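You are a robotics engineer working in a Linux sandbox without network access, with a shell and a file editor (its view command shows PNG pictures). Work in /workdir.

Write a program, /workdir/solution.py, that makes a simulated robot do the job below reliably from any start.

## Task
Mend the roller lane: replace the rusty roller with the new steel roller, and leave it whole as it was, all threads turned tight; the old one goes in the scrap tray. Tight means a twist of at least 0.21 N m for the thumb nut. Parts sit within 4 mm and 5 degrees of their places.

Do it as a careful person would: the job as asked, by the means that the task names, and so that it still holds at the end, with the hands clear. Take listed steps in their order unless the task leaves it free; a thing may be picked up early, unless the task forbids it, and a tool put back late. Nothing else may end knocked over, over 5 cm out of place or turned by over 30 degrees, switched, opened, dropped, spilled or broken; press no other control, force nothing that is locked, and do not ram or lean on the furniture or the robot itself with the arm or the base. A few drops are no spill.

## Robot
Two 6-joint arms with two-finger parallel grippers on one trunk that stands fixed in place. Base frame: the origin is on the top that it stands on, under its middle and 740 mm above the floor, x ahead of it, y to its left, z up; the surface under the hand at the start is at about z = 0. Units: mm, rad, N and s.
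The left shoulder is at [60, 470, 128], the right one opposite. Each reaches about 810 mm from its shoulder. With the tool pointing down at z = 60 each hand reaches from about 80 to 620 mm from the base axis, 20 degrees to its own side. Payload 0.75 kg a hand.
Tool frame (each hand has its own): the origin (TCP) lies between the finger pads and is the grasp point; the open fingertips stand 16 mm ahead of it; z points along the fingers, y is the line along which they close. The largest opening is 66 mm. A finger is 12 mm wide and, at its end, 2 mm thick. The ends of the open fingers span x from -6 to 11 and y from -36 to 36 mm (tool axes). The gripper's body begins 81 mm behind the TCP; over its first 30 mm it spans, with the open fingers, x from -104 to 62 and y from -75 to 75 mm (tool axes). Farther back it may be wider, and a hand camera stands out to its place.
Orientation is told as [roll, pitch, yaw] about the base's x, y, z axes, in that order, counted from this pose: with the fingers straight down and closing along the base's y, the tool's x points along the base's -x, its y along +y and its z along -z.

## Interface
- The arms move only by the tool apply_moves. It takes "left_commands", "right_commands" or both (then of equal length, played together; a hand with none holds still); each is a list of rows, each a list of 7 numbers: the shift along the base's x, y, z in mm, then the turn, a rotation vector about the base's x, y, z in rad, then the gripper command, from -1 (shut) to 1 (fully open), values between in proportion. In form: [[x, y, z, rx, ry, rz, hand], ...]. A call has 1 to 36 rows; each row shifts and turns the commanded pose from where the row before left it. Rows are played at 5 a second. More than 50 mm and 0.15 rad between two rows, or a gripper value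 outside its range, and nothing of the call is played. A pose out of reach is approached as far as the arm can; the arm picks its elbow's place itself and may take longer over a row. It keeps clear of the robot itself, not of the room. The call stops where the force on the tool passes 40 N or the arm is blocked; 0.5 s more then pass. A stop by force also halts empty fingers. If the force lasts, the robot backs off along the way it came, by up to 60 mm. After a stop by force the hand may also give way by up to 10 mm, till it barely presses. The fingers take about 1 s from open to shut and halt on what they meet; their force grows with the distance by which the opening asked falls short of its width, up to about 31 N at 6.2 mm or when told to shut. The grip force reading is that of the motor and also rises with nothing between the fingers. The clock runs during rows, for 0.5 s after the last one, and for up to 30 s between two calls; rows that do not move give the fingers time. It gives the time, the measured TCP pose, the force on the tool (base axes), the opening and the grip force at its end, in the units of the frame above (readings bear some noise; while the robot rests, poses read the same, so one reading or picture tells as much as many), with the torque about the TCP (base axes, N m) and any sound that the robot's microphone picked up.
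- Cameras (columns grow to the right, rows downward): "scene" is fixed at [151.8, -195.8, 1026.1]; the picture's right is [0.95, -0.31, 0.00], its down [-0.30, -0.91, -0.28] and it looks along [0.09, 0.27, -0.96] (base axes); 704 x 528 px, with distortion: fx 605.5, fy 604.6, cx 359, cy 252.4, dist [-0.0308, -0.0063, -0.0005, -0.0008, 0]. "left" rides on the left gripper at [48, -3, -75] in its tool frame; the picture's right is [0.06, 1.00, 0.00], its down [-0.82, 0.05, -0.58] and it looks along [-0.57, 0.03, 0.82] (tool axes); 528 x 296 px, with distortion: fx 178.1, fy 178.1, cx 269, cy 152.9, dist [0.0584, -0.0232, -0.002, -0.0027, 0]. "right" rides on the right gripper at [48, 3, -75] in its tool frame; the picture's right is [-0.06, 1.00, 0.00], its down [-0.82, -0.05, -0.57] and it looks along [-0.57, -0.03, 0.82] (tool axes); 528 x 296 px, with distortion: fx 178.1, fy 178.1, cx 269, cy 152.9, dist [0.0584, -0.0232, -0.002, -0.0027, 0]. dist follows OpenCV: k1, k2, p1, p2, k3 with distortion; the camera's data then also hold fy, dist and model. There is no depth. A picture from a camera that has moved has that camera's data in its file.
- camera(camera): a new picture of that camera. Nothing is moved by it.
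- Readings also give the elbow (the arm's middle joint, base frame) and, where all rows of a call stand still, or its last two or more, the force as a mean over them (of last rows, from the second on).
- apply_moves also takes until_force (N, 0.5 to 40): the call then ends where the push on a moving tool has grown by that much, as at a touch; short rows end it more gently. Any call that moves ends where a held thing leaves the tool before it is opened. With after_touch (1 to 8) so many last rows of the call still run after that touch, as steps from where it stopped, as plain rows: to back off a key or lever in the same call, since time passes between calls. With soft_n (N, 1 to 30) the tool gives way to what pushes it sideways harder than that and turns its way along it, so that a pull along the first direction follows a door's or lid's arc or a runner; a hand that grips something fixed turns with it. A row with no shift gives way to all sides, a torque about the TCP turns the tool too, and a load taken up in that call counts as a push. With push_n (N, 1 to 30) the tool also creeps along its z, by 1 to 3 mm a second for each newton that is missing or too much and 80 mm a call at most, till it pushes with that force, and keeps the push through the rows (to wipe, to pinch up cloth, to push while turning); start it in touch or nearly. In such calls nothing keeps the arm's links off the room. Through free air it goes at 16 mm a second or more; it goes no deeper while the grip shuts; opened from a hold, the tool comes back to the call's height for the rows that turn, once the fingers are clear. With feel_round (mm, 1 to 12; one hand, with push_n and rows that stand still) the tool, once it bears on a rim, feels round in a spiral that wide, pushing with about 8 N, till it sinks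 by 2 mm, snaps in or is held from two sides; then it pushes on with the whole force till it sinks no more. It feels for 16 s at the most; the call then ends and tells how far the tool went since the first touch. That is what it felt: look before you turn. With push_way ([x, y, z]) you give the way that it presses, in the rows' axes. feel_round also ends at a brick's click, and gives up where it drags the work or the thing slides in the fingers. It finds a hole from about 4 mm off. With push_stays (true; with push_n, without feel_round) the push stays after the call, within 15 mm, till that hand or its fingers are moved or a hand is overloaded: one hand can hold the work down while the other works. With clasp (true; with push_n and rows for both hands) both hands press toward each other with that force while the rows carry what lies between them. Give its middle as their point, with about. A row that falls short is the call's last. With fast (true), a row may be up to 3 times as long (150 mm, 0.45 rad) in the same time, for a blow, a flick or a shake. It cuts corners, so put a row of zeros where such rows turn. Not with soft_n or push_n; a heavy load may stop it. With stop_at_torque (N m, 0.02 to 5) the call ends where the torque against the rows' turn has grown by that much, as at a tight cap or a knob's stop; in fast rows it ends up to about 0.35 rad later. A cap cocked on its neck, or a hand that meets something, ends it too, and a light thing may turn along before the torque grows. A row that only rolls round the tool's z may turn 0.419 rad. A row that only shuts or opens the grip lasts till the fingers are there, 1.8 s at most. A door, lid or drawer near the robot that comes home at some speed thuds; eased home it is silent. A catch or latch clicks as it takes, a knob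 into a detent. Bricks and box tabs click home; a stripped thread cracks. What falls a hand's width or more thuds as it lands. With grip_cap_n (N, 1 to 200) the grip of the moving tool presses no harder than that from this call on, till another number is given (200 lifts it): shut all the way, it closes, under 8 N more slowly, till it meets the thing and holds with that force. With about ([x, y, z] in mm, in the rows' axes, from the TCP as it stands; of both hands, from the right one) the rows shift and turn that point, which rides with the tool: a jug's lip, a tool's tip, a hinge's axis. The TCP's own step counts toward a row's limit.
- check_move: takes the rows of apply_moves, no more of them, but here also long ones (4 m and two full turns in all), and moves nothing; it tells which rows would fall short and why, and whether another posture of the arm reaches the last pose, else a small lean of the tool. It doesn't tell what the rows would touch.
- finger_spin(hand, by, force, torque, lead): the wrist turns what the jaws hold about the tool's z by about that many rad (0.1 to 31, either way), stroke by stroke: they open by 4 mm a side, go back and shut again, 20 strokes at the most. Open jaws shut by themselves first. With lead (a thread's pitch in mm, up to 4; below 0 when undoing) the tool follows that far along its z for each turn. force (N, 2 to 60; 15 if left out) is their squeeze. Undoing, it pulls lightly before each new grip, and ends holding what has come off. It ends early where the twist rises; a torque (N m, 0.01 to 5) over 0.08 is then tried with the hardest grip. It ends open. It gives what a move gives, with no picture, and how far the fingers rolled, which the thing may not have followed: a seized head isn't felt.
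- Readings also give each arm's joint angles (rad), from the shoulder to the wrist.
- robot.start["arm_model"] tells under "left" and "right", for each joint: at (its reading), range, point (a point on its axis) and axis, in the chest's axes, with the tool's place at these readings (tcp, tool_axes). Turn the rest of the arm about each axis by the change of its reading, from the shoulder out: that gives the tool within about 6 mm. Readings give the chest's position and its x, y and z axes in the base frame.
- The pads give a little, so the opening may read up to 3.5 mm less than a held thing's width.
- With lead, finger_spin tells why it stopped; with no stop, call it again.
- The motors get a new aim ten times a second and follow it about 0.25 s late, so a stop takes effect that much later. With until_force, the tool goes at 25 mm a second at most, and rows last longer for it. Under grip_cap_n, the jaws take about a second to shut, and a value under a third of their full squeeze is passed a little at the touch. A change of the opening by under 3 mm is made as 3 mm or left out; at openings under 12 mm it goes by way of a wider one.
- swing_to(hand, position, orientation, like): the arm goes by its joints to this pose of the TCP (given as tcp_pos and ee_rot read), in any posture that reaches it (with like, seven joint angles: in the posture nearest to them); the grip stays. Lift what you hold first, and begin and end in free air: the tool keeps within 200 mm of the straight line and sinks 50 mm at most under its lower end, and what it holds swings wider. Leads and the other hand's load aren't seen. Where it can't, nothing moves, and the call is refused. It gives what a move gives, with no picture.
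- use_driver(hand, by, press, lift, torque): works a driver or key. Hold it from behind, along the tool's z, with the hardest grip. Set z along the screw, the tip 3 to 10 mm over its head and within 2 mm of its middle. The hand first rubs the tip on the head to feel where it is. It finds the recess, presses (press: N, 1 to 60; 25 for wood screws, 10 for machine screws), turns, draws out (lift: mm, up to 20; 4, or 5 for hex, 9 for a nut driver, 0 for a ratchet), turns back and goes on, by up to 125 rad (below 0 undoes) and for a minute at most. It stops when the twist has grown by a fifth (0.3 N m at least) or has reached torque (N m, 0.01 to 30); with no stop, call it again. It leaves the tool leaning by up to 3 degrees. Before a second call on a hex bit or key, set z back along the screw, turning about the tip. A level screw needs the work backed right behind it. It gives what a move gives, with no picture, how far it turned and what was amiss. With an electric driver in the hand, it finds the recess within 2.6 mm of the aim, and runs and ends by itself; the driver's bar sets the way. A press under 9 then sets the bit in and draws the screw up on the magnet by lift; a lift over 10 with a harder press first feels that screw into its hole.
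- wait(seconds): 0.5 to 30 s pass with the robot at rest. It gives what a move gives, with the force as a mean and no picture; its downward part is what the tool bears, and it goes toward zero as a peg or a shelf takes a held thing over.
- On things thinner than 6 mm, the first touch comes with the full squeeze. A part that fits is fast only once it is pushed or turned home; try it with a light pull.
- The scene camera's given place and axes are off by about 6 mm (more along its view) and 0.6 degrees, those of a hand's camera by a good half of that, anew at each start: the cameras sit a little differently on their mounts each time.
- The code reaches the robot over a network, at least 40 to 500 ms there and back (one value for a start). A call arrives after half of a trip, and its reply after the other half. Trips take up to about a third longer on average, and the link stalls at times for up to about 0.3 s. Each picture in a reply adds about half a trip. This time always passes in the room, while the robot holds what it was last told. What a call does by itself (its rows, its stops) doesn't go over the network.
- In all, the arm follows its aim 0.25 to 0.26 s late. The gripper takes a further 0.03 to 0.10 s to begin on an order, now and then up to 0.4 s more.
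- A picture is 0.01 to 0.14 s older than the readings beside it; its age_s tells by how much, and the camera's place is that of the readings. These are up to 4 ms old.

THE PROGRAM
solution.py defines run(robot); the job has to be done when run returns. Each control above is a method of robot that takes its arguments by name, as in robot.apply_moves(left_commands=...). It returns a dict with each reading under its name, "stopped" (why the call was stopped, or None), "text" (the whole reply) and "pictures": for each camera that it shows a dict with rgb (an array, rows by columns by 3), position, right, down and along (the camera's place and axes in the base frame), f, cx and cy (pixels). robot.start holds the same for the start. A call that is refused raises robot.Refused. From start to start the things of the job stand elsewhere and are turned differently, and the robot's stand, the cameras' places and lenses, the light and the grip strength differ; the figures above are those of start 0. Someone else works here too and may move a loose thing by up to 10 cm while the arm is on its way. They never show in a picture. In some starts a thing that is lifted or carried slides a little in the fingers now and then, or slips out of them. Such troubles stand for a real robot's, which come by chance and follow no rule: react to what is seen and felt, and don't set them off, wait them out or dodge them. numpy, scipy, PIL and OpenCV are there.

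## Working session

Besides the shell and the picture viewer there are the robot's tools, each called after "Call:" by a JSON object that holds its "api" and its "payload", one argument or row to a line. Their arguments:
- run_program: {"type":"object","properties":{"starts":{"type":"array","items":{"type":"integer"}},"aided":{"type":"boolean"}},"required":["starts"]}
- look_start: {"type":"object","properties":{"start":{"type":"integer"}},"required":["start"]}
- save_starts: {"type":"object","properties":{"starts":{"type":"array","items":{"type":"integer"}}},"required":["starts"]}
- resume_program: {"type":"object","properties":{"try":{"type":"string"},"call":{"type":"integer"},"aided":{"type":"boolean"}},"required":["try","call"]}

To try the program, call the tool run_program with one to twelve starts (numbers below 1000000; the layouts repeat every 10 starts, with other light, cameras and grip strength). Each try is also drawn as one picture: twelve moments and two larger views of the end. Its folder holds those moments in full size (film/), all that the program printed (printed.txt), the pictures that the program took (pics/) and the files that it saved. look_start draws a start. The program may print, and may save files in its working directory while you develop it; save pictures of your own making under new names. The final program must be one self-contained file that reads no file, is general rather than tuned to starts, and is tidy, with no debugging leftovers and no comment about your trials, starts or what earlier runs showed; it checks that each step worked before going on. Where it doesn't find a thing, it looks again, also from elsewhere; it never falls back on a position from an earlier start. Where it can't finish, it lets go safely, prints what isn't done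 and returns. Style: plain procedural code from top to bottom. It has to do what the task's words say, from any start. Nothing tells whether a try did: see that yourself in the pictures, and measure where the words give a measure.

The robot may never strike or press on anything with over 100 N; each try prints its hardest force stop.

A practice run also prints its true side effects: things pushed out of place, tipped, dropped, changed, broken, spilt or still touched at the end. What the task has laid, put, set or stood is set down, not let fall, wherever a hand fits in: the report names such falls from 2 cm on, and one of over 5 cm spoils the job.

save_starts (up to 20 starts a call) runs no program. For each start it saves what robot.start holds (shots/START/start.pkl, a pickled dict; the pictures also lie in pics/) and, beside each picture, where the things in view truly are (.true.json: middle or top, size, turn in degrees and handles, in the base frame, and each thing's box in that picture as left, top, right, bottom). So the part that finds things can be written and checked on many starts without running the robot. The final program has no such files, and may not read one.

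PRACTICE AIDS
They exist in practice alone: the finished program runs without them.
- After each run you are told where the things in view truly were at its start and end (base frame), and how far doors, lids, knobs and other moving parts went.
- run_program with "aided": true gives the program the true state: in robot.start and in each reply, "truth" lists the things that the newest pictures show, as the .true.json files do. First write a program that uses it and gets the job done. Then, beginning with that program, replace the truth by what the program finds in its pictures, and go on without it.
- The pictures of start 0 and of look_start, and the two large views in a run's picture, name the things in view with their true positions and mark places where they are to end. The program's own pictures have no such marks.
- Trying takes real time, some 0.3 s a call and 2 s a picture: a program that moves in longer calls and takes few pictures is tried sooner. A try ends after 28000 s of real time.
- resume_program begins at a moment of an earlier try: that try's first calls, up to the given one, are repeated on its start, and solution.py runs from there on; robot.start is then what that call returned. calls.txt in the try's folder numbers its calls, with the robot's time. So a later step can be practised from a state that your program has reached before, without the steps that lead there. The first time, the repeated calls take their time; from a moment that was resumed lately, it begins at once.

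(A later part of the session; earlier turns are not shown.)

```bash
cd /workdir && cat src/f_bench.py
```

```text
# ---------------------------------------------------------------- the room
# The room is a dict with the arms, the things and two maps: where bare bench has been seen,
# and where the air has been seen to be open at the height at which parts are carried.

CELL = 5.0
GRID = np.dstack(np.meshgrid(np.arange(-200, 900, CELL), np.arange(-900, 1000, CELL)))
CRUISE, CARRIED = 150.0, 125.0
MATCH = {"lane": 0.05, "tray": 0.4, "roller": 0.25, "bar": 0.25, "nut": 0.25}


def make_room(robot):
    stacks = [[make_nut(side + " thumb nut", flat(0, y, 96)), make_bar(side + " guide rail", 26, YELLOW, flat(0, y, 75)),
               make_bar(side + " keeper bar", 12, GREY, flat(0, y, 56))] for side, y in (("far", SIDE_Y), ("near", -SIDE_Y))]
    rollers = [make_roller("steel roller", STEEL, flat(x, 0, AXLE_Z, np.pi / 2)) for x in SLOTS]
    room = {"robot": robot, "arms": [make_arm(robot, hand) for hand in ("left", "right")],
            "lane": make_thing("lane", [shape(frame_solids(), kind="lane")]),
            "tray": make_thing("scrap tray", [shape(tray_solids(), kind="tray")]),
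            "cradle": make_thing("cradle", [shape([box((0, 0, 0), (140, 60, 26), BENCH)], kind="cradle")]),
            "spare": make_roller("new roller", STEEL), "stacks": stacks, "rollers": rollers,
            "gains": white_balance(robot.start["pictures"]["scene"]),
            "bare": np.zeros(GRID.shape[:2], bool), "open": np.zeros(GRID.shape[:2], bool)}
    rebuild(room)
    return room


def parts_of(room):
    return room["stacks"][0] + room["stacks"][1] + room["rollers"] + [room["spare"]]


def rebuild(room):
    """Renews the lane's body from the parts that sit in it."""
    seated = [part for part in parts_of(room) if part["place"] is not None]
    solids = [solid for part in seated for solid in placed(part["body"]["solids"], part["place"])]
    room["lane"]["body"] = make_body(frame_solids() + solids)


def position(room, thing):
    return thing["at"] if thing["place"] is None else room["lane"]["at"] @ thing["place"]


def lying_about(room, but=None):
    """The things that are known to stand on the bench."""
    held = [arm["held"] for arm in room["arms"]] + [but]
    return [thing for thing in [room["lane"], room["tray"], room["cradle"]] + parts_of(room)
            if thing["place"] is None and thing["at"] is not None and not thing["lost"]
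            and not any(thing is other for other in held)]


def scrapped(room, part):
    """Whether this is the rusty roller, and it lies on the tray's floor."""
    off = apply(inv(room["tray"]["at"]), position(room, part)[:3, 3])
    return part is room["rusty"] and (np.abs(off) < [40, 40, 9]).all()


def lose(room, part, why):
    """Notes that a part is not where it was thought to be, and gives up the step."""
    part["at"], part["place"], part["lost"] = position(room, part), None, True
    rebuild(room)
    raise Trouble(f"the {part['name']} {why}")


def covered(things, margin):
    mask = np.zeros(GRID.shape[:2], bool)
    for thing in things:
        local = (GRID - thing["at"][:2, 3]) @ thing["at"][:2, :2]
        mask |= (np.abs(local) < thing["half"][:2] + margin).all(2)
    return mask


def map_bench(room, view):
    bench = cv2.medianBlur(np.uint8(view["maps"][BENCH] > 0.5), 7).astype(np.float32)
    close = norm(GRID - view["T"][:2, 3], axis=2) < 1.5 * view["T"][2, 3]
    for name, height in (("bare", 0.0), ("open", CARRIED)):
        value, shown = from_above(view, bench, GRID, height)
        seen = np.uint8((value * shown > 0.5) & close)
        room[name] |= cv2.morphologyEx(seen, cv2.MORPH_OPEN, np.ones((5, 5), np.uint8)) > 0


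def tall_things(room):
    """Where something may stand higher than parts are carried."""
    unknown = ~(room["open"] | covered(lying_about(room), 25))
    tall = cv2.morphologyEx(np.uint8(unknown), cv2.MORPH_OPEN, np.ones((15, 15), np.uint8)) > 0
    for centre in [np.zeros(2)] + [arm["shoulder"] for arm in room["arms"]]:
        tall |= norm(GRID - centre, axis=2) < 90
    return tall


def on_map(values, points):
    column, row = np.moveaxis(np.round((np.asarray(points)[..., :2] - GRID[0, 0]) / CELL).astype(int), -1, 0)
    return values[np.clip(row, 0, values.shape[0] - 1), np.clip(column, 0, values.shape[1] - 1)]


# ---------------------------------------------------------------- getting about

def intrusion(arm, depth, path):
    """How deep the fingers and what they hold get into a map's obstacles along a path."""
    points = np.array([[0, 0, 0], [30, 30, 0], [30, -30, 0], [-30, 30, 0], [-30, -30, 0]])
    if arm["held"]:
        along = np.outer(np.linspace(-1.1, 1.1, 9), [arm["held"]["half"][0], 0, 0])
        points = np.vstack([points, apply(arm["in_hand"], along)])
    return max(on_map(depth, apply(true_forward(arm, q)[0], points)).max() for q in path)


def tucked(arm, T, q):
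    """The joint angles that draw a pose in toward the shoulder, with the wrist as at q."""
    out = T[:2, 3] - arm["shoulder"]
    inner = posture(arm, flat(*(arm["shoulder"] + 290 * out / norm(out)), max(T[2, 3], 190)) @ POINT_DOWN)
    return np.r_[inner[:5], q[5]]


def rise(arm):
    if where(arm)[2, 3] < CRUISE - 8:
        line(arm, backed(where(arm), CRUISE), 12)


def travel(room, arm, goal):
    """Rises to the cruising height and swings to a pose, round tall things if need be."""
    rise(arm)
    first, last = arm["q"], posture(arm, goal)
    if last is None:
        raise Trouble(f"a place is out of the {arm['hand']} arm's reach")
    depth = depth_in(tall_things(room), CELL)
    path = route(arm, first, last)
    if intrusion(arm, depth, path) > intrusion(arm, depth, [first, last]) + 10:
        stops = [first, tucked(arm, where(arm), first), tucked(arm, goal, last), last]
        detour = [q for a, b in zip(stops, stops[1:]) for q in route(arm, a, b)]
        path = min(path, detour, key=lambda way: intrusion(arm, depth, way))
    follow(arm, path)


def facing(arm, bearing, radius, height):
    """The pose at this bearing and distance from the shoulder from which the camera looks outward."""
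    return flat(*arm["shoulder"], height, bearing * np.sign(arm["shoulder"][1])) @ pose((radius, 0, 0)) @ POINT_DOWN


def rest(room, arm):
    goal = facing(arm, 80 * DEG, 260, np.clip(where(arm)[2, 3], 240, 300))
    if norm(gap(goal, where(arm))[:3]) > 40:
        travel(room, arm, goal)


def vantages(room, arm, at):
    """Poses from which the hand camera sees a thing well: across it from above, then aslant."""
    out = at[:2, 3] - arm["shoulder"]
    bearing = np.arctan2(out[1], out[0])
    across = bearing + wrap(yaw_of(at) + np.pi / 2 - bearing, np.pi)
    depth = depth_in(tall_things(room), CELL)
    poses = []
    for yaw, distance in ((across, 25), (bearing + 1, 90), (bearing - 1, 90), (bearing, 140)):
        stand = out - distance * np.array([np.cos(yaw), np.sin(yaw)])
        stand *= np.clip(norm(stand), 200, 515) / norm(stand)
        T = flat(*(arm["shoulder"] + stand), 200, yaw) @ POINT_DOWN
        if posture(arm, T) is not None:
            poses.append(T)
    return sorted(poses, key=lambda T: on_map(depth, T[:3, 3]) > 30)


# ---------------------------------------------------------------- finding things

def check_hold(room, arm, view):
    """Measures how the part sits in the fingers."""
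    part, eye = arm["held"], inv(arm["mount"])
    behind = [(thing["body"], inv(view["T"]) @ thing["at"]) for thing in lying_about(room)]
    spread = {"nut": [2, 0.7, 2, 0.02, 0.05, 1e-4],
              "roller": [3, 0.7, 2, 1e-4, 0.07, 0.012],
              "bar": [3, 0.7, 3, 0.017, 0.07, 0.012]}
    pivot = eye @ pose(arm["in_hand"][:3, 3])
    result = fit(view, part["body"], eye @ arm["in_hand"], pivot, spread[part["kind"]], behind)
    if result["share"] > part["share"]:
        arm["in_hand"] = arm["mount"] @ result["T"]
    return result["share"] > part["share"]


def take_view(room, arm):
    """A hand's picture. What the hand holds is measured in it, and then left out like the fingers."""
    view = make_view(arm["robot"].camera(camera=arm["hand"])["pictures"][arm["hand"]], arm["gains"])
    view["T"] = where(arm) @ arm["mount"]
    hide_fingers(view, arm["mount"], float(reading(arm, "opening")))
    if arm["held"]:
        check_hold(room, arm, view)
        hide_body(view, arm["held"]["body"], inv(arm["mount"]) @ arm["in_hand"])
    return view


def turns_of(thing):
    return [0.0] if thing["kind"] == "nut" else np.arange(-90, 90, 4) * DEG


def spot_in(room, view, thing, near, radius):
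    """Where a thing seems to be in a picture, within the arms' reach and not in some other thing's place. Or None."""
    barred = covered([other for other in lying_about(room, thing) if other["kind"] in ("lane", "tray", thing["kind"])], 10)
    barred |= np.all([norm(GRID - arm["shoulder"], axis=2) > 630 for arm in room["arms"]], 0)
    at, score = search(view, thing, near, radius, turns_of(thing), lambda places: on_map(barred, places))
    return at if score > MATCH[thing["kind"]] else None


def sight(room, arm, view, thing):
    """Searches a hand's picture for a thing near where it was, and learns its pose. Returns whether it is there."""
    guess = spot_in(room, view, thing, thing["at"], 140)
    if guess is None:
        return False
    moved = np.abs(gap(guess, thing["at"]))
    if norm(moved[:2]) > 45 or moved[5] > 12 * DEG:
        trial, doubt = dict(thing, at=guess), (15, 0, 0.1)
    else:
        trial, doubt = dict(thing), (max(1.0, 0.3 * norm(moved[:2])), 0, 0.005 + 0.3 * moved[5])
    if not locate(arm, view, trial, doubt, guess):
        return False
    thing["at"] = trial["at"]
    return True


def inspect(room, arm, thing, wanted=1):
    """Looks at a thing from one place after another, till it has been seen so often. Returns whether it was seen."""
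    count = 0
    set_grip(arm, 0 if arm["held"] else FULL_OPENING)
    for vantage in vantages(room, arm, thing["at"]):
        travel(room, arm, vantage)
        view = take_view(room, arm)
        if sight(room, arm, view, thing):
            map_bench(room, view)
            count += 1
        if count == wanted:
            break
    return count > 0


def scene_view(room):
    """A picture of the scene camera. Once the lane is known, it tells the camera's true pose."""
    view = make_view(room["robot"].camera(camera="scene")["pictures"]["scene"], room["gains"])
    view["T"] = room.get("scene pose", view["T"])
    return view


def overviews(room):
    """Pictures of the whole bench: from the scene camera with the arms out of its way, then from the hands."""
    for arm in room["arms"]:
        rest(room, arm)
    yield scene_view(room)
    for arm in room["arms"]:
        for bearing in (-70, -35, 0, 45):
            travel(room, arm, facing(arm, bearing * DEG, 300, 230))
            yield take_view(room, arm)
        rest(room, arm)


def nearest_arm(room, T):
    return min(room["arms"], key=lambda arm: norm(T[:2, 3] - arm["shoulder"]))


def other_arm(room, arm):
    return room["arms"][arm is room["arms"][0]]


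def hunt(room, thing, height, yaw=0.0, wanted=1):
    """Looks for a thing all over the bench, and makes sure of it from close by."""
    for view in overviews(room):
        map_bench(room, view)
        thing["at"] = spot_in(room, view, thing, flat(300, 100, height, yaw), 650)
        if thing["at"] is not None:
            arm = nearest_arm(room, thing["at"])
            rest(room, other_arm(room, arm))
            if inspect(room, arm, thing, wanted):
                return
    raise Trouble(f"the {thing['name']} cannot be found")


def rust_on_rollers(room, view):
    """How rusty each of the lane's rollers looks."""
    points = np.array([[(x, y, AXLE_Z + 8) for y in np.linspace(-45, 45, 10)] for x in SLOTS])
    pixels = project(view, apply(inv(view["T"]) @ room["lane"]["at"], points))
    return (sample(view["maps"][RUST], pixels) * usable(view, pixels)).mean(1)


def find_lane(room):
    """Finds the lane and its rusty roller, which does not show on the model's steel ones."""
    lane = room["lane"]
    for view in overviews(room):
        lane["at"] = spot_in(room, view, lane, flat(300, 100, 0, -np.pi / 2), 650)
        if lane["at"] is None:
            continue
        T = inv(view["T"]) @ lane["at"]
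        result = fit(view, lane["body"], T, T, [15, 15, 9, 0.01, 0.01, 0.07], reaches=(8, 5, 4, 3))
        lane["at"] = levelled(view["T"] @ result["T"])
        lane["at"][2, 3] = 0
        view["T"] = lane["at"] @ inv(result["T"])
        rust = rust_on_rollers(room, view)
        if result["share"] > 0.4 and rust.max() > np.sort(rust)[-2] + 0.15:
            if view["free"].all():
                room["scene pose"] = view["T"]
            map_bench(room, view)
            return int(rust.argmax())
    raise Trouble("the lane with its rusty roller cannot be found")


def survey(room):
    """Finds the lane, the tray and the spare, learns the arms' errors on them, and maps the free bench."""
    slot = find_lane(room)
    room["rusty"] = room["rollers"][slot] = make_roller("rusty roller", RUST, room["rollers"][slot]["home"])
    room["spare"]["home"] = room["rusty"]["home"]
    rebuild(room)
    arm = room["worker"] = nearest_arm(room, room["lane"]["at"])
    if not inspect(room, arm, room["lane"], 3):
        hunt(room, room["lane"], 0.0, yaw_of(room["lane"]["at"]), 3)
    for bearing in (-15, 20, 55):
        travel(room, arm, facing(arm, bearing * DEG, 330, 260))
        view = take_view(room, arm)
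        locate(arm, view, room["lane"], (0.5, 0, 0.002))
        map_bench(room, view)
    hunt(room, room["tray"], 17.5, wanted=3)
    hunt(room, room["spare"], 30.0)
    room["cradle"]["at"] = room["spare"]["at"]
    rest(room, other_arm(room, arm))


def over_stud(room, tool):
    """Whether the gripper's body would come down on a stud or its thumb nut, with the fingers at the bench."""
    studs = apply(inv(tool) @ room["lane"]["at"], [stack[0]["home"][:3, 3] for stack in room["stacks"]])
    return (np.abs(studs[:, :2] - [-21, 0]) < [113, 105]).all(1).any()


def free_spot(room, part, arms, reserved, margin):
    """A pose on bare bench for a part, that these arms reach, and near to where the part is. Or None.

    Places well within reach and well away from tall things come first.
    """
    arm, source = arms[0], position(room, part)
    tall = tall_things(room)
    space = depth_in(room["bare"] & ~covered(lying_about(room, part) + reserved, 0), CELL)
    headroom = depth_in(~tall, CELL)
    good = (headroom > 2 * margin) & (depth_in(~covered([room["lane"]], 0), CELL) > 25 + margin)
    risk = np.maximum(180 - headroom, 0) * (len(arms) == 1)
    for other in arms:
        out = GRID - other["shoulder"]
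        risk += np.maximum(np.abs(norm(out, axis=2) - 370) - 85, 0)
        past_trunk = np.clip(-out @ other["shoulder"] / (norm(out, axis=2) ** 2 + 1), 0, 1)
        good &= np.abs(norm(out, axis=2) - 410) < (210 if len(arms) > 1 else 145)
        good &= norm(other["shoulder"] + past_trunk[..., None] * out, axis=2) > 135
    places = GRID[::2, ::2][good[::2, ::2]]
    start = arm["q"]
    if arm["held"] is not part:
        start = posture(arm, backed(tool_pose(arm, part, source, reach(arm, part, source)), CRUISE))
    out, source_out = places - arm["shoulder"], source[:2, 3] - arm["shoulder"]
    swing = np.arctan2(out[:, 1], out[:, 0]) - np.arctan2(source_out[1], source_out[0])
    choices = []
    for yaw in [0.0] if part["kind"] == "nut" else np.arange(0, 360, 10) * DEG:
        along = np.outer(np.linspace(-1, 1, 21) * max(part["half"][0] - part["half"][1] - 10, 0), [np.cos(yaw), np.sin(yaw)])
        clearance = on_map(space, places[:, None] + along).min(1) - part["half"][1]
        turn = np.abs(wrap(yaw - yaw_of(source) - swing))
        cost = norm(places - source[:2, 3], axis=1) + turn * {"nut": 0, "roller": 15, "bar": 50}[part["kind"]]
        cost += on_map(risk, places) * (6 if len(arms) == 1 else 2)
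        choices += [(cost[k], *places[k], yaw) for k in np.flatnonzero(clearance > margin)]
    depth, best = depth_in(tall, CELL), (np.inf, None)
    for cost, x, y, yaw in sorted(choices)[:900:3]:
        at = flat(x, y, part["half"][2], yaw)
        if cost > best[0]:
            break
        twists = [twist_for(other, part, at) for other in arms]
        if all(twist is not None for twist in twists):
            tools = [tool_pose(other, part, at, twist) for other, twist in zip(arms, twists)]
            loaded = dict(arm, held=part, in_hand=inv(part["hold"] @ POINT_DOWN))
            path = route(arm, start, posture(arm, backed(tools[0], CRUISE)))
            cost += 10 * max(intrusion(loaded, depth, path) - intrusion(loaded, depth, [start]) - 10, 0)
            cost += 1000 * any(over_stud(room, tool) for tool in tools)
            best = min(best, (cost, at), key=lambda choice: choice[0])
    return best[1]


def share_bench(room, parts, arms):
    """Gives each part a spot of its own, the long ones first, with as much room round it as there is."""
    for margin in (45, 37, 30, 24):
        for part in parts:
            part["spot"] = None
        for part in sorted(parts, key=lambda part: -part["half"][0]):
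            reserved = [dict(other, at=other["spot"]) for other in parts_of(room) if other["spot"] is not None]
            part["spot"] = free_spot(room, part, arms, reserved, margin)
        if all(part["spot"] is not None for part in parts):
            break
```

```bash
cd /workdir && cat src/g_parts.py src/h_nut.py
```

```text
# ---------------------------------------------------------------- handling parts

def tool_pose(arm, part, at, twist):
    """The tool's pose when it holds a part that is at this pose, with the hold it has or is to take."""
    return at @ twist @ (inv(arm["in_hand"]) if arm["held"] is part else part["hold"] @ POINT_DOWN)


def twist_for(arm, part, at):
    """How to turn the grip about a part's axes of symmetry so that the arm reaches it. None if it cannot."""
    out = at[:2, 3] - arm["shoulder"]
    yaws = [np.arctan2(out[1], out[0]) - yaw_of(at)] if part["kind"] == "nut" else [0.0, np.pi]
    for lean in np.array([0, 6, -6, 12, -12] if part["kind"] == "roller" else [0]) * DEG:
        for yaw in yaws:
            twist = flat(0, 0, 0, yaw) @ pose(turn=(lean, 0, 0))
            T = tool_pose(arm, part, at, twist)
            postures = [posture(arm, T), posture(arm, backed(T, CRUISE + 10))]
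            if all(q is not None and abs(q[5]) < 2.7 for q in postures):
                return twist
    return None


def reach(arm, part, at):
    twist = twist_for(arm, part, at)
    if twist is None:
        raise Trouble(f"the {part['name']}'s place is out of the {arm['hand']} arm's reach")
    return twist


def look(room, arm, thing):
    """Corrects the arm and the hold from a picture of a thing. Returns whether the thing is where it should be."""
    view = take_view(room, arm)
    if thing["place"] is not None or thing["kind"] == "lane":
        return locate(arm, view, room["lane"], (0.5, 0, 0.002))
    return locate(arm, view, thing, (3, 0, 0.02))


def find_again(room, arm, thing):
    """Finds a thing that may not be where it was. A part that has strayed may lie anyhow, like one that has fallen."""
    thing = room["lane"] if thing["place"] is not None else thing
    before = thing["at"]
    seen = inspect(room, arm, thing)
    if thing["home"] is None:
        if not seen:
            hunt(room, thing, before[2, 3], yaw_of(before))
    elif not seen or norm(gap(thing["at"], before)[:2]) > 35:
        lose(room, thing, "is not where it was")


def approach(room, arm, part):
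    """Brings the open fingers round a part, looking at it on the way."""
    if part["kind"] == "nut":
        rise(arm)
        learn_command(arm)
    for _ in range(4):
        twist = reach(arm, part, position(room, part))

        def above(height):
            return tool_pose(arm, part, position(room, part), twist) @ pose((0, 0, -height))

        travel(room, arm, backed(above(0), CRUISE))
        set_grip(arm, part["width"] + part["gap"])
        seen = look(room, arm, part)
        for height in (35, 0):
            if seen:
                line(arm, above(height), 12)
                seen = look(room, arm, part)
                settle(arm, above(height))
        if seen:
            return
        find_again(room, arm, part)
    lose(room, part, "cannot be seen from close by")


def grip(room, arm, part):
    """Shuts the fingers on a part, checks its width, and notes how it sits in them."""
    if not -5 < set_grip(arm, 0) - part["width"] < 2.5:
        set_grip(arm, part["width"] + part["gap"])
        lose(room, part, "is not between the fingers")
    arm["in_hand"] = inv(where(arm)) @ position(room, part)
    arm["in_hand"][1, 3] = 0
    if part["kind"] != "bar":
        from_behind = part["kind"] == "roller" and arm["in_hand"][0, 0] > 0
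        arm["in_hand"][:3, :3] = inv(flat(0, 0, 0, np.pi * from_behind) @ part["hold"] @ POINT_DOWN)[:3, :3]


def lift(room, arm, part, height=CRUISE):
    """Draws a gripped part up and out of wherever it sits."""
    part["at"], part["place"], arm["held"] = position(room, part), None, part
    if part is room["spare"] and norm(gap(part["at"], room["cradle"]["at"])[:3]) < 15:
        room["cradle"]["at"] = part["at"]
    rebuild(room)
    line(arm, where(arm) @ pose((0, 0, -12)), 4)
    line(arm, backed(where(arm), height), 7)
    take_view(room, arm)


def pick_up(room, arm, part):
    approach(room, arm, part)
    grip(room, arm, part)
    lift(room, arm, part)


def let_go(arm, gap_wanted=None):
    """Opens the fingers round the part, which stays where it is."""
    part = arm["held"]
    ease(arm)
    part["at"], arm["held"] = levelled(where(arm) @ arm["in_hand"]), None
    set_grip(arm, part["width"] + (gap_wanted or part["gap"]))


def set_down(room, arm, at):
    """Sets the part down, by touch, on a level surface."""
    part = arm["held"]
    twist = reach(arm, part, at)
    travel(room, arm, backed(tool_pose(arm, part, at, twist), CRUISE))
    take_view(room, arm)
    goal = tool_pose(arm, part, at, twist)
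    line(arm, raised(goal, 30), 12)
    if lower(arm, raised(goal, -12), 3.0) > 12 + 9:
        room["bare"] &= ~covered([dict(part, at=at)], 10)
        raise Trouble(f"something is in the way of the {part['name']}")
    let_go(arm)
    part["at"][2, 3], part["hold"] = at[2, 3], part["shapes"][part["lie"]]["hold"]
    line(arm, where(arm) @ pose((0, 0, -35)), 7)
    if not look(room, arm, part):
        find_again(room, arm, part)


def put_on_bench(room, arm, arms):
    """Sets the held part down on its spot, or on a new one for these arms if something has come too near that.

    Where the bench has no room between the arms, the old roller changes hands on the new one's empty cradle.
    """
    part = arm["held"]
    if part["spot"] is None or (covered([dict(part, at=part["spot"])], 15) & covered(lying_about(room), 0)).any():
        share_bench(room, [part], arms)
    spot, part["spot"] = part["spot"], None
    if spot is None and part is room["rusty"] and room["spare"]["place"] is not None:
        spot = room["cradle"]["at"]
    if spot is None:
        raise Trouble(f"there is no free place for the {part['name']}")
    set_down(room, arm, spot)


def seat(room, arm, depth):
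    """Lowers the part into its home in the lane, till it is this far above it."""
    part, lane = arm["held"], room["lane"]
    entry = (SIDE_TOP if part["kind"] == "roller" else STUD_TOP) - (part["home"][2, 3] - part["half"][2])
    for _ in range(4):
        twist = reach(arm, part, lane["at"] @ part["home"])

        def above(height):
            return raised(tool_pose(arm, part, lane["at"] @ part["home"], twist), height)

        if norm(gap(above(0), where(arm))[:2]) > 12:
            travel(room, arm, backed(above(0), max(CRUISE, above(entry + 20)[2, 3])))
            if not look(room, arm, lane):
                find_again(room, arm, lane)
                continue
        line(arm, above(entry + 7), 8)
        look(room, arm, lane)
        settle(arm, above(entry + 3.5))
        trim(arm, above(0))
        lower(arm, above(entry - 4.5), 2.0, stiff_wrist=True)
        if work_down(arm, above(0), depth):
            return
        line(arm, above(entry + 10), 5, free=False)
    raise Trouble(f"the {part['name']} does not go into its place")


def offset_seen(room, arm, part, play):
    """How far a part in the lane is from its place, in the lane's axes."""
    view, lane = take_view(room, arm), room["lane"]
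    place, part["place"] = part["place"], None
    rebuild(room)
    rest_of_lane, part["place"] = lane["body"], place
    rebuild(room)
    if locate(arm, view, lane, (0.5, 0, 0.002)):
        T = inv(view["T"]) @ lane["at"]
        spread = [play, play, 4, 0.01, 0.01, 0.01]
        result = fit(view, part["body"], T @ place, T @ pose(place[:3, 3]), spread, [(rest_of_lane, T)])
        if result["share"] > part["share"]:
            return result["x"][:3]
    lose(room, part, "does not show in its place")


def put_in_lane(room, arm):
    part = arm["held"]
    seat(room, arm, 0.0)
    let_go(arm)
    part["place"] = part["home"]
    rebuild(room)
    line(arm, where(arm) @ pose((0, 0, -40)), 7)
    if norm(offset_seen(room, arm, part, 2.0)) > 4:
        lose(room, part, "does not sit in its place")


# ---------------------------------------------------------------- the thumb nuts

STROKE = 2.7
THREAD = 8.0
TIGHT = 0.21


def set_nut_height(room, nut, height):
    nut["place"] = raised(nut["home"], np.clip(height, 0, THREAD))
    rebuild(room)


def nut_height(nut):
    """How far a nut on its stud is above its seat."""
    return nut["place"][2, 3] - nut["home"][2, 3]


def regrip(room, arm, nut, angle):
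    """Opens the fingers, turns the wrist to an angle clear of the rail, looks at the nut and grips it anew."""
    ease(arm)
    set_grip(arm, nut["width"] + nut["gap"])
    line(arm, raised(where(arm), 7 if arm["command"] is not None else 25))
    learn_command(arm)
    roll(arm, angle - wrist(arm))
    set_nut_height(room, nut, nut_height(nut) + offset_seen(room, arm, nut, 0.3)[2])
    at = position(room, nut)
    goal = tool_pose(arm, nut, at, flat(0, 0, 0, yaw_of(where(arm) @ POINT_DOWN) - yaw_of(at)))
    settle(arm, goal)
    trim(arm, goal, 0.8)
    grip(room, arm, nut)


def turn_nut(room, arm, nut, angle, step, **options):
    """Turns the gripped nut till the wrist is at an angle. Returns why it stopped short, or None."""
    before = wrist(arm)
    stopped = roll(arm, angle - before, step, **options)
    set_nut_height(room, nut, nut_height(nut) + PITCH * (wrist(arm) - before) / (2 * np.pi))
    if not stopped:
        arm["friction"].append(abs(reading(arm, "ft_torque")[2]))
    return stopped


def comes_off(arm):
    """Pulls lightly. A free nut rises with the hand."""
    start = where(arm)
    for asked in np.arange(2.5, 13, 2.5):
        line(arm, raised(start, asked), free=False)
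        risen = where(arm)[2, 3] - start[2, 3]
        if risen > 4.5:
            return True
        if asked - risen > 5.5 or reading(arm, "force")[2] < -13:
            break
    ease(arm)
    return False


def unscrew(room, arm, nut):
    approach(room, arm, nut)
    for _ in range(14):
        regrip(room, arm, nut, -STROKE)
        if turn_nut(room, arm, nut, STROKE, 0.4):
            raise Trouble(f"the {nut['name']} does not turn")
        if nut_height(nut) > THREAD - 0.1 and comes_off(arm):
            return lift(room, arm, nut)
    raise Trouble(f"the {nut['name']} does not come off")


def start_nut(room, arm, nut):
    """Sets the held nut on its stud and gives it the first turn under a light push."""
    seat(room, arm, THREAD)
    arm["held"] = None
    set_nut_height(room, nut, THREAD)
    turn_nut(room, arm, nut, -STROKE, 0.2)


def tighten(arm):
    """Turns on in small steps. Returns whether the twist, less the wrist's own friction, came to be well over tight."""
    friction = np.percentile(arm["friction"], 70)
    twists = []
    while wrist(arm) > -STROKE and (len(twists) < 8 or max(twists) > 0.08):
        roll(arm, -0.05)
        twists.append(reading(arm, "ft_torque")[2] - friction)
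        if len(twists) > 2 and min(twists[-2:]) > (1.7 if len(twists) < 30 else 1.35) * TIGHT:
            return True
    return False


def screw_down(room, arm, nut):
    """Runs a nut on its stud down to its seat and tightens it."""
    resisted = False
    for _ in range(20):
        regrip(room, arm, nut, STROKE)
        if resisted and nut_height(nut) < THREAD / 2:
            if tighten(arm):
                return
            resisted = False
            continue
        if nut_height(nut) > THREAD - 1.0:
            lower(arm, raised(where(arm), -3), 1.5)
        resisted = turn_nut(room, arm, nut, -STROKE, 0.3 if nut_height(nut) > 2.2 else 0.12, stop_at_torque=0.12)
    raise Trouble(f"the {nut['name']} does not come tight")
```

```bash
cd /workdir && cat src/i_fallen.py src/y_run.py
```

```text
# ---------------------------------------------------------------- finding a part that has fallen

RANDOM = np.random.default_rng(0)
ALOFT = 210.0
LEVEL = 8.0
LEVELS = np.arange(4.0, 150, LEVEL)
SPACE = np.vstack([np.dstack([GRID, np.full(GRID.shape[:2], z)]) for z in LEVELS])


def traces(room, view, stuff):
    """For each cell above the bench: 1 if the picture shows this material there and no known thing accounts for it,
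    -1 if it shows another, 0 if it does not tell."""
    eye = inv(view["T"])
    pixels = np.dstack(np.meshgrid(*(np.arange(0, size, 2) for size in view["free"].shape[::-1])))
    things = [(thing["body"], eye @ thing["at"]) for thing in lying_about(room)]
    depth, material = cast(things, rays(view, pixels).reshape(-1, 3))
    known = cv2.dilate(np.float32(material == stuff).reshape(pixels.shape[:2]), np.ones((3, 3)))
    seen = apply(eye, SPACE)
    places = project(view, seen)
    colour = cv2.morphologyEx(view["maps"][stuff][::2, ::2], cv2.MORPH_CLOSE, np.ones((9, 9) if stuff == RED else (1, 1)))
    sign = sample(np.minimum(2 * colour - 1, 1 - known), places / 2)
    hidden = seen[..., 2] > sample(np.float32(np.minimum(depth, 1e4)).reshape(known.shape), places / 2)
    tells = usable(view, places) & (seen[..., 2] > 0.3 * norm(seen, axis=2)) & ~hidden
    return (sign * tells).reshape(len(LEVELS), *GRID.shape[:2]) * ~covered([room["tray"]] * (stuff == RED), 25)


def best_match(votes, part, last):
    """The pose at which a part best fills the cells that the pictures' traces agree on, and its score."""
    volume = sum(votes) / (sum(np.abs(vote) for vote in votes) + 1)
    length, width, _ = part["shapes"][0]["body"]["solids"][0][2]
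    inner = np.c_[np.linspace(4 - length, length - 4, 17), np.resize([-0.4 * width, 0.4 * width], 17)]
    beside = [inner[::2] * [1, 0] + [0, side * (width + 16)] for side in (-1, 1)]
    outer = np.vstack(beside + [[-length - 16, 0], [length + 16, 0]] * 2)

    def values(lines, offsets):
        x, y, z, yaw, slope = lines.T[:, :, None]
        level = x + 1j * y + (offsets[:, 0] * np.cos(slope) + 1j * offsets[:, 1]) * np.exp(1j * yaw)
        z = z - offsets[:, 0] * np.sin(slope)
        level = (level - complex(*GRID[0, 0])) / CELL
        cells = [np.maximum(z - LEVELS[0], 0) / LEVEL, level.imag, level.real]
        return np.where(z > 3, map_coordinates(volume, cells, order=1), -1)

    seeds = RANDOM.choice(SPACE.reshape(-1, 3)[volume.ravel() >= min(0.4, volume.max())], 40000)
    slopes = RANDOM.normal(0, 0.2, len(seeds)) * RANDOM.integers(2, size=len(seeds))
    lines = np.c_[seeds, yaw_of(last) + RANDOM.uniform(-0.5, 0.5, len(seeds)) * np.pi, slopes]
    for spread in np.geomspace(10, 1, 9):
        lines[:, 4] *= length > 2 * width
        scores = values(lines, inner).mean(1) - np.maximum(values(lines, outer), 0).mean(1)
        scores -= norm(lines[:, :2] - last[:2, 3], axis=1) / 2500 + 0.1 * np.abs(lines[:, 4])
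        best = lines[np.argsort(-scores)[:400]]
        lines = np.repeat(best, 10, 0) + RANDOM.normal(size=(4000, 5)) * spread * [1, 1, 0.7, 0.7 / length, 0.5 / length]
    return flat(*best[0, :4]) @ pose(turn=(0, best[0, 4], 0)), scores.max()


def fit_fallen(room, views, part, at, spread):
    """Fits a part's whole pose to the pictures in turn. Returns it, and the share of its edges that they show there."""
    cov, counts = np.diag(np.square(spread)), np.array([0, 20])
    for view in views:
        eye = inv(view["T"])
        others = [(thing["body"], eye @ thing["at"]) for thing in lying_about(room, part) if thing is not room["cradle"]]
        result = fit(view, part["body"], eye @ at, eye @ at, cov + np.diag(LOCAL_ERROR ** 2), others)
        if result["share"] > 0.3:
            at, cov = view["T"] @ result["T"], result["cov"]
        counts += result["count"], result["expected"]
    return at, counts[0] / counts[1]


def recognise(room, views, part, guesses, scales):
    """Gives a part that of the guessed shapes and poses which fits the pictures best. Returns whether it fits well."""
    rolling = 1e-4 if part["kind"] == "roller" else 0.25
    spread = np.array([10, 6, 8, rolling, 0.06, 0.04] if part["half"][0] > 50 else [6, 6, 8, 0.2, 0.2, 0.3])
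    fits = []
    for each, at in guesses:
        for scale in scales:
            at, share = fit_fallen(room, views, dict(part, **each), at, scale * spread)
        off_bench = ramp(abs(at[2, 3] - each["half"][2]), 1.5, 6)
        fits.append((share - 0.2 * (1 - at[2, 2]) - 0.1 * off_bench, share, each, at))
    _, share, each, at = max(fits, key=lambda entry: entry[0])
    if share > 0.8 * part["share"]:
        part.update(each, at=at)
    return share > 0.8 * part["share"]


def ways_to_lie(part, at):
    """Each of a part's shapes, at the turns about a pose that the traces leave open."""
    for each in part["shapes"]:
        if each["kind"] != "bar":
            yield each, at
        elif each["half"][0] > 50:
            yield from ((each, at @ pose(turn=(roll_angle, 0, 0))) for roll_angle in (0, 0.6))
        else:
            yield from ((each, at @ flat(0, 0, 0, yaw)) for yaw in np.arange(0, 360, 40) * DEG)


def go_aloft(arm):
    """Raises a hand over anything that may have come to stick up."""
    rise(arm)
    T = where(arm)
    out = T[:2, 3] - arm["shoulder"]
    if T[2, 3] < ALOFT - 15:
        line(arm, flat(*(arm["shoulder"] + out * min(1, 495 / norm(out))), ALOFT, yaw_of(T @ POINT_DOWN)) @ POINT_DOWN)


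def views_round(room, at):
    """Pictures of a place from several sides."""
    arm, views = nearest_arm(room, at), []
    rest(room, other_arm(room, arm))
    go_aloft(arm)
    set_grip(arm, FULL_OPENING)
    depth = depth_in(tall_things(room), CELL)
    for vantage in vantages(room, arm, at):
        if views and on_map(depth, vantage[:3, 3]) > 30:
            break
        travel(room, arm, vantage)
        views.append(take_view(room, arm))
        locate(arm, views[-1], room["lane"], (0.5, 0, 0.002))
    return views


def find_fallen(room, part):
    """Looks for a lost part round where it was last, then all over the bench, and makes sure of it from close by."""
    last, lane = part["at"], room["lane"]
    for arm in room["arms"]:
        go_aloft(arm)
    find_again(room, room["worker"], lane)
    votes = [traces(room, view, part["stuff"]) for view in views_round(room, last)]
    for overview in overviews(room):
        votes.append(traces(room, overview, part["stuff"]))
        guess, score = best_match(votes, part, last)
        if score > 0.25:
            views = views_round(room, guess)
            votes += [traces(room, view, part["stuff"]) for view in views]
            guess, score = best_match(votes, part, last)
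            if score > 0.3 and recognise(room, views, part, ways_to_lie(part, guess), (1, 0.5)):
                break
    else:
        raise Trouble(f"the {part['name']} cannot be found")
    part.update(lost=False, fallen=not scrapped(room, part), spot=None)
    off = inv(lane["at"] @ part["home"]) @ part["at"]
    height = np.clip(off[2, 3], 0, THREAD * (part["kind"] == "nut"))
    askew = part["half"][0] * norm(off[1:3, 0]) * (part["kind"] != "nut")
    if part["lie"] == 0 and norm(off[:3, 3] - [0, 0, height]) + askew < 6:
        part.update(place=raised(part["home"], height), fallen=False)
        rebuild(room)


# ---------------------------------------------------------------- picking up a part that has fallen

def crowding(room, part, tool, tall):
    """How deep the open fingers and the gripper's body would be in other things at this pose of the tool."""
    outline = [[x, y, -81] for x in np.linspace(-104, 62, 9) for y in np.linspace(-75, 75, 9)]
    for side in (-1, 1):
        a, b, c, d = finger_corners(part["width"] + part["gap"] + 4, side)
        outline += [tip + share * (back - tip) for tip, back in ((b, a), (c, d), (c, a)) for share in np.linspace(0, 2.5, 8)]
    points = apply(tool, np.array(outline) + [0, 0, 2])
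    depth = 0.5 * on_map(tall, points).max()
    for thing in lying_about(room, part):
        local = apply(inv(thing["at"]), points)
        depth += np.maximum(top_view(thing["body"], local[:, :2])[1] - local[:, 2], 0).sum()
    return depth


def choose_hold(room, part):
    """The arm and the shift of the usual hold, along a part or round it, that leave the fingers most room.

    The tool leans where it cannot reach the part upright.
    """
    if part["kind"] == "nut":
        shifts = [flat(0, 0, 0, yaw) for yaw in np.arange(-90, 90, 30) * DEG]
    else:
        shifts = [flat(x, 0, 0) for x in np.unique(np.linspace(-0.3, 0.3, 9) * part["half"][0] * (part["half"][0] > 50))]
    tall, choices = depth_in(tall_things(room), CELL), []
    for arm, shift, lean in product(room["arms"], shifts, (0, 10, -10, 20, -20)):
        shift = shift @ pose(turn=(0, lean * DEG, 0))
        trial = dict(part, hold=shift @ part["shapes"][part["lie"]]["hold"])
        twist = twist_for(arm, trial, part["at"])
        if twist is not None:
            cost = crowding(room, part, tool_pose(arm, trial, part["at"], twist), tall) + 0.3 * abs(shift[0, 3]) + abs(lean)
            choices.append((cost + 50 * (arm is not room["worker"]) + RANDOM.uniform(0, 4), arm, shift))
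    if not choices:
        raise Trouble(f"the {part['name']} lies out of reach")
    return min(choices, key=lambda choice: choice[0])[1:]


def pick_up_fallen(room, arm, part, shift):
    """Picks up a part that may lie aslant, feeling the way down. shift moves the usual hold."""
    rest(room, other_arm(room, arm))
    go_aloft(arm)
    part["hold"] = shift @ part["shapes"][part["lie"]]["hold"]
    twist, views = reach(arm, part, part["at"]), []

    def above(height):
        return tool_pose(arm, part, part["at"], twist) @ pose((0, 0, -height))

    travel(room, arm, backed(above(0), max(CRUISE, above(80)[2, 3])))
    for height in (70, 35):
        set_grip(arm, part["width"] + part["gap"])
        line(arm, above(height), 12)
        views.append(take_view(room, arm))
        alike = [(each, part["at"]) for each in part["shapes"] if each["kind"] == part["kind"]]
        if not recognise(room, views, part, alike, (0.4,)):
            lose(room, part, "cannot be seen from close by")
        part["hold"] = shift @ part["hold"]
    set_grip(arm, part["width"] + part["gap"])
    settle(arm, above(30))
    if lower(arm, above(0), aslant=True) > 5:
        lose(room, part, "leaves the fingers no room")
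    grip(room, arm, part)
    lift(room, arm, part, max(CRUISE, where(arm)[2, 3] + 90))


def open_bench(room, arm, part):
    """The pose at which a part and a hand that leans along its x have most room. Its y points to or from the shoulder."""
    space = depth_in(room["bare"] & ~covered(lying_about(room), 0) & ~tall_things(room), CELL)
    needed = [(x, y, 0) for x in np.linspace(-110, 90 if part["lean"] else 0, 8) for y in (-50, 0, 50)]
    needed += [(0, y, 0) for y in np.linspace(-1, 1, 9) * part["half"][0]]
    spots = [facing(arm, bearing, radius, part["half"][2]) @ POINT_DOWN @ flat(0, 0, 0, side * np.pi / 2)
             for bearing in np.arange(-80, 100, 3) * DEG for radius in (340, 380, 420, 460) for side in (-1, 1)]
    return max(spots, key=lambda at: on_map(space, apply(at, needed)).min())


def turn_over(room, arm):
    """Sets the held part down on open bench, takes it anew, and tips it onto its next face.

    The gripper's body keeps the rail from being tipped past its balance, so the leaving finger pushes it over.
    """
    part = arm["held"]
    lie, spot = part["lie"], open_bench(room, arm, part)
    set_down(room, arm, spot @ flat(0, 0, 0, np.pi / 2 * (part["half"][0] > 50)))
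    heading = yaw_of(inv(part["at"] @ reach(arm, part, part["at"])) @ spot) * (part["kind"] == "nut")
    pick_up_fallen(room, arm, part, flat(0, 0, 0, heading) @ pose(turn=(0, part["lean"], 0)))
    if part["lie"] != lie:
        return
    quarters = np.round(yaw_of(inv(spot) @ where(arm) @ arm["in_hand"]) / (np.pi / 2))
    at = spot @ pose(turn=(0, -part["tip"], 0)) @ flat(0, 0, 0, quarters * np.pi / 2)
    goal = raised(at, -apply(at, part["body"]["points"])[:, 2].min()) @ inv(arm["in_hand"])
    line(arm, raised(goal, 90), 12)
    line(arm, raised(goal, 20), 8)
    lower(arm, raised(goal, -8), 2.0)
    down = where(arm)
    let_go(arm, 3.2)
    part["lost"], away = True, -down[:2, 2] / norm(down[:2, 2])
    line(arm, nudged(down, np.r_[18 * away, -2, 0, 0, 0]), 2.5, free=False)
    line(arm, nudged(down, np.r_[48 * away, 12, 0, 0, 0]), 5)
    line(arm, raised(where(arm), 70), 12)
    line(arm, flat(*where(arm)[:2, 3], CRUISE, yaw_of(spot) + np.pi / 2 * quarters * (part["half"][0] > 50)) @ POINT_DOWN)


def put_right(room, part):
    """Finds a part that is lost, and lays one that has fallen upright on the bench."""
    for _ in range(8):
        if part["lost"]:
            find_fallen(room, part)
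        if not part["fallen"]:
            return
        arm = next((arm for arm in room["arms"] if arm["held"]), None)
        if arm is None:
            arm, shift = choose_hold(room, part)
            pick_up_fallen(room, arm, part, shift)
            line(arm, tool_pose(arm, part, levelled(where(arm) @ arm["in_hand"]), np.eye(4)))
        if part["lie"] > 0:
            turn_over(room, arm)
        else:
            put_on_bench(room, arm, [arm])
            part["fallen"] = False
    raise Trouble(f"the {part['name']} cannot be laid upright")


# ---------------------------------------------------------------- the job

def can_take(room, arm, part):
    """Whether an arm reaches a part. Only the arm that has learnt the lane works on it."""
    return arm is room["worker"] if part["place"] is not None else twist_for(arm, part, part["at"]) is not None


def take(room, arm, part):
    """Gets a part into this arm's fingers. What it cannot reach, the other arm brings to the bench between them."""
    other = other_arm(room, arm)
    if arm["held"] is part:
        return
    if other["held"] is not part and not can_take(room, arm, part):
        if part["place"] is None and not can_take(room, other, part):
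            lose(room, part, "lies too far out")
        rest(room, arm)
        pick_up(room, other, part)
    if other["held"] is part:
        put_on_bench(room, other, [other, arm])
    rest(room, other)
    if part["kind"] == "nut" and part["place"] is not None:
        unscrew(room, arm, part)
        return
    if part["kind"] == "roller" and part["place"] is None:
        find_again(room, arm, part)
    pick_up(room, arm, part)


def lay_aside(room, part):
    arm = room["worker"]
    if part["place"] is not None:
        take(room, arm, part)
    if arm["held"]:
        put_on_bench(room, arm, [arm])


def scrap(room, roller):
    tray = room["tray"]
    arm = nearest_arm(room, tray["at"])
    if not scrapped(room, roller):
        take(room, arm, roller)
        find_again(room, arm, tray)
        set_down(room, arm, tray["at"] @ flat(0, 0, 2.5))
    find_again(room, arm, tray)
    if not scrapped(room, roller):
        lose(room, roller, "is not in the tray")


def refit(room, part):
    take(room, room["worker"], part)
    put_in_lane(room, room["worker"])


def screw_on(room, nut):
    arm = room["worker"]
    if nut["place"] is None:
        take(room, arm, nut)
        start_nut(room, arm, nut)
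    else:
        approach(room, arm, nut)
    screw_down(room, arm, nut)
    free_hand(arm)


def free_hand(arm):
    """Opens a hand that carries nothing a little, and raises it."""
    if not arm["held"] and reading(arm, "opening") < 34:
        set_grip(arm, float(reading(arm, "opening")) + 12)
    rise(arm)


def persist(room, step, part):
    """Does a step of the job, and after trouble takes it up again from how things then stand."""
    for attempt in range(7):
        try:
            if attempt:
                for arm in room["arms"]:
                    free_hand(arm)
            put_right(room, part)
            return step(room, part)
        except (Trouble, np.linalg.LinAlgError, room["robot"].Refused) as trouble:
            print(f"Trouble: {trouble}.")
    raise Trouble("it did not work in seven attempts")


def plan(room):
    """Gives the parts their spots on the bench, and lists the steps of the job."""
    worker, stacks, rusty, spare = room["worker"], room["stacks"], room["rusty"], room["spare"]
    share_bench(room, [rusty], [worker, other_arm(room, worker)])
    aside = stacks[0] + stacks[1] + [rusty] * (rusty["spot"] is None)
    share_bench(room, aside, [worker])
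    steps = [(lay_aside, part) for part in aside]
    steps += [(refit, spare), (scrap, rusty)] if aside[-1] is rusty else [(scrap, rusty), (refit, spare)]
    return steps + [(refit, bar) for stack in stacks for bar in stack[:0:-1]] + [(screw_on, stack[0]) for stack in stacks]


def stand_clear(room, arm):
    """Sets down what a hand still carries, on free bench or else straight below it, and takes the hand away."""
    for last_resort in (False, True):
        try:
            if arm["held"] and last_resort:
                lower(arm, raised(where(arm), -where(arm)[2, 3]), 3.0)
                let_go(arm)
            elif arm["held"]:
                put_on_bench(room, arm, [arm])
            free_hand(arm)
            return rest(room, arm)
        except (Trouble, room["robot"].Refused) as trouble:
            print(f"Trouble: {trouble}.")


def run(robot):
    room, steps = make_room(robot), None
    try:
        survey(room)
        steps = plan(room)
        while steps:
            persist(room, *steps[0])
            steps.pop(0)
    except Exception as trouble:
        print(f"Giving up: {trouble}.")
    for arm in room["arms"]:
        stand_clear(room, arm)
    if steps is None:
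        print("Nothing is done: the lane is as it was.")
    elif steps:
        left = [f"{step.__name__.replace('_', ' ')} the {part['name']}" for step, part in steps]
        print(f"Not done: {', '.join(left)}.")
    else:
        print("The lane is mended, and the rusty roller is in the scrap tray.")
```

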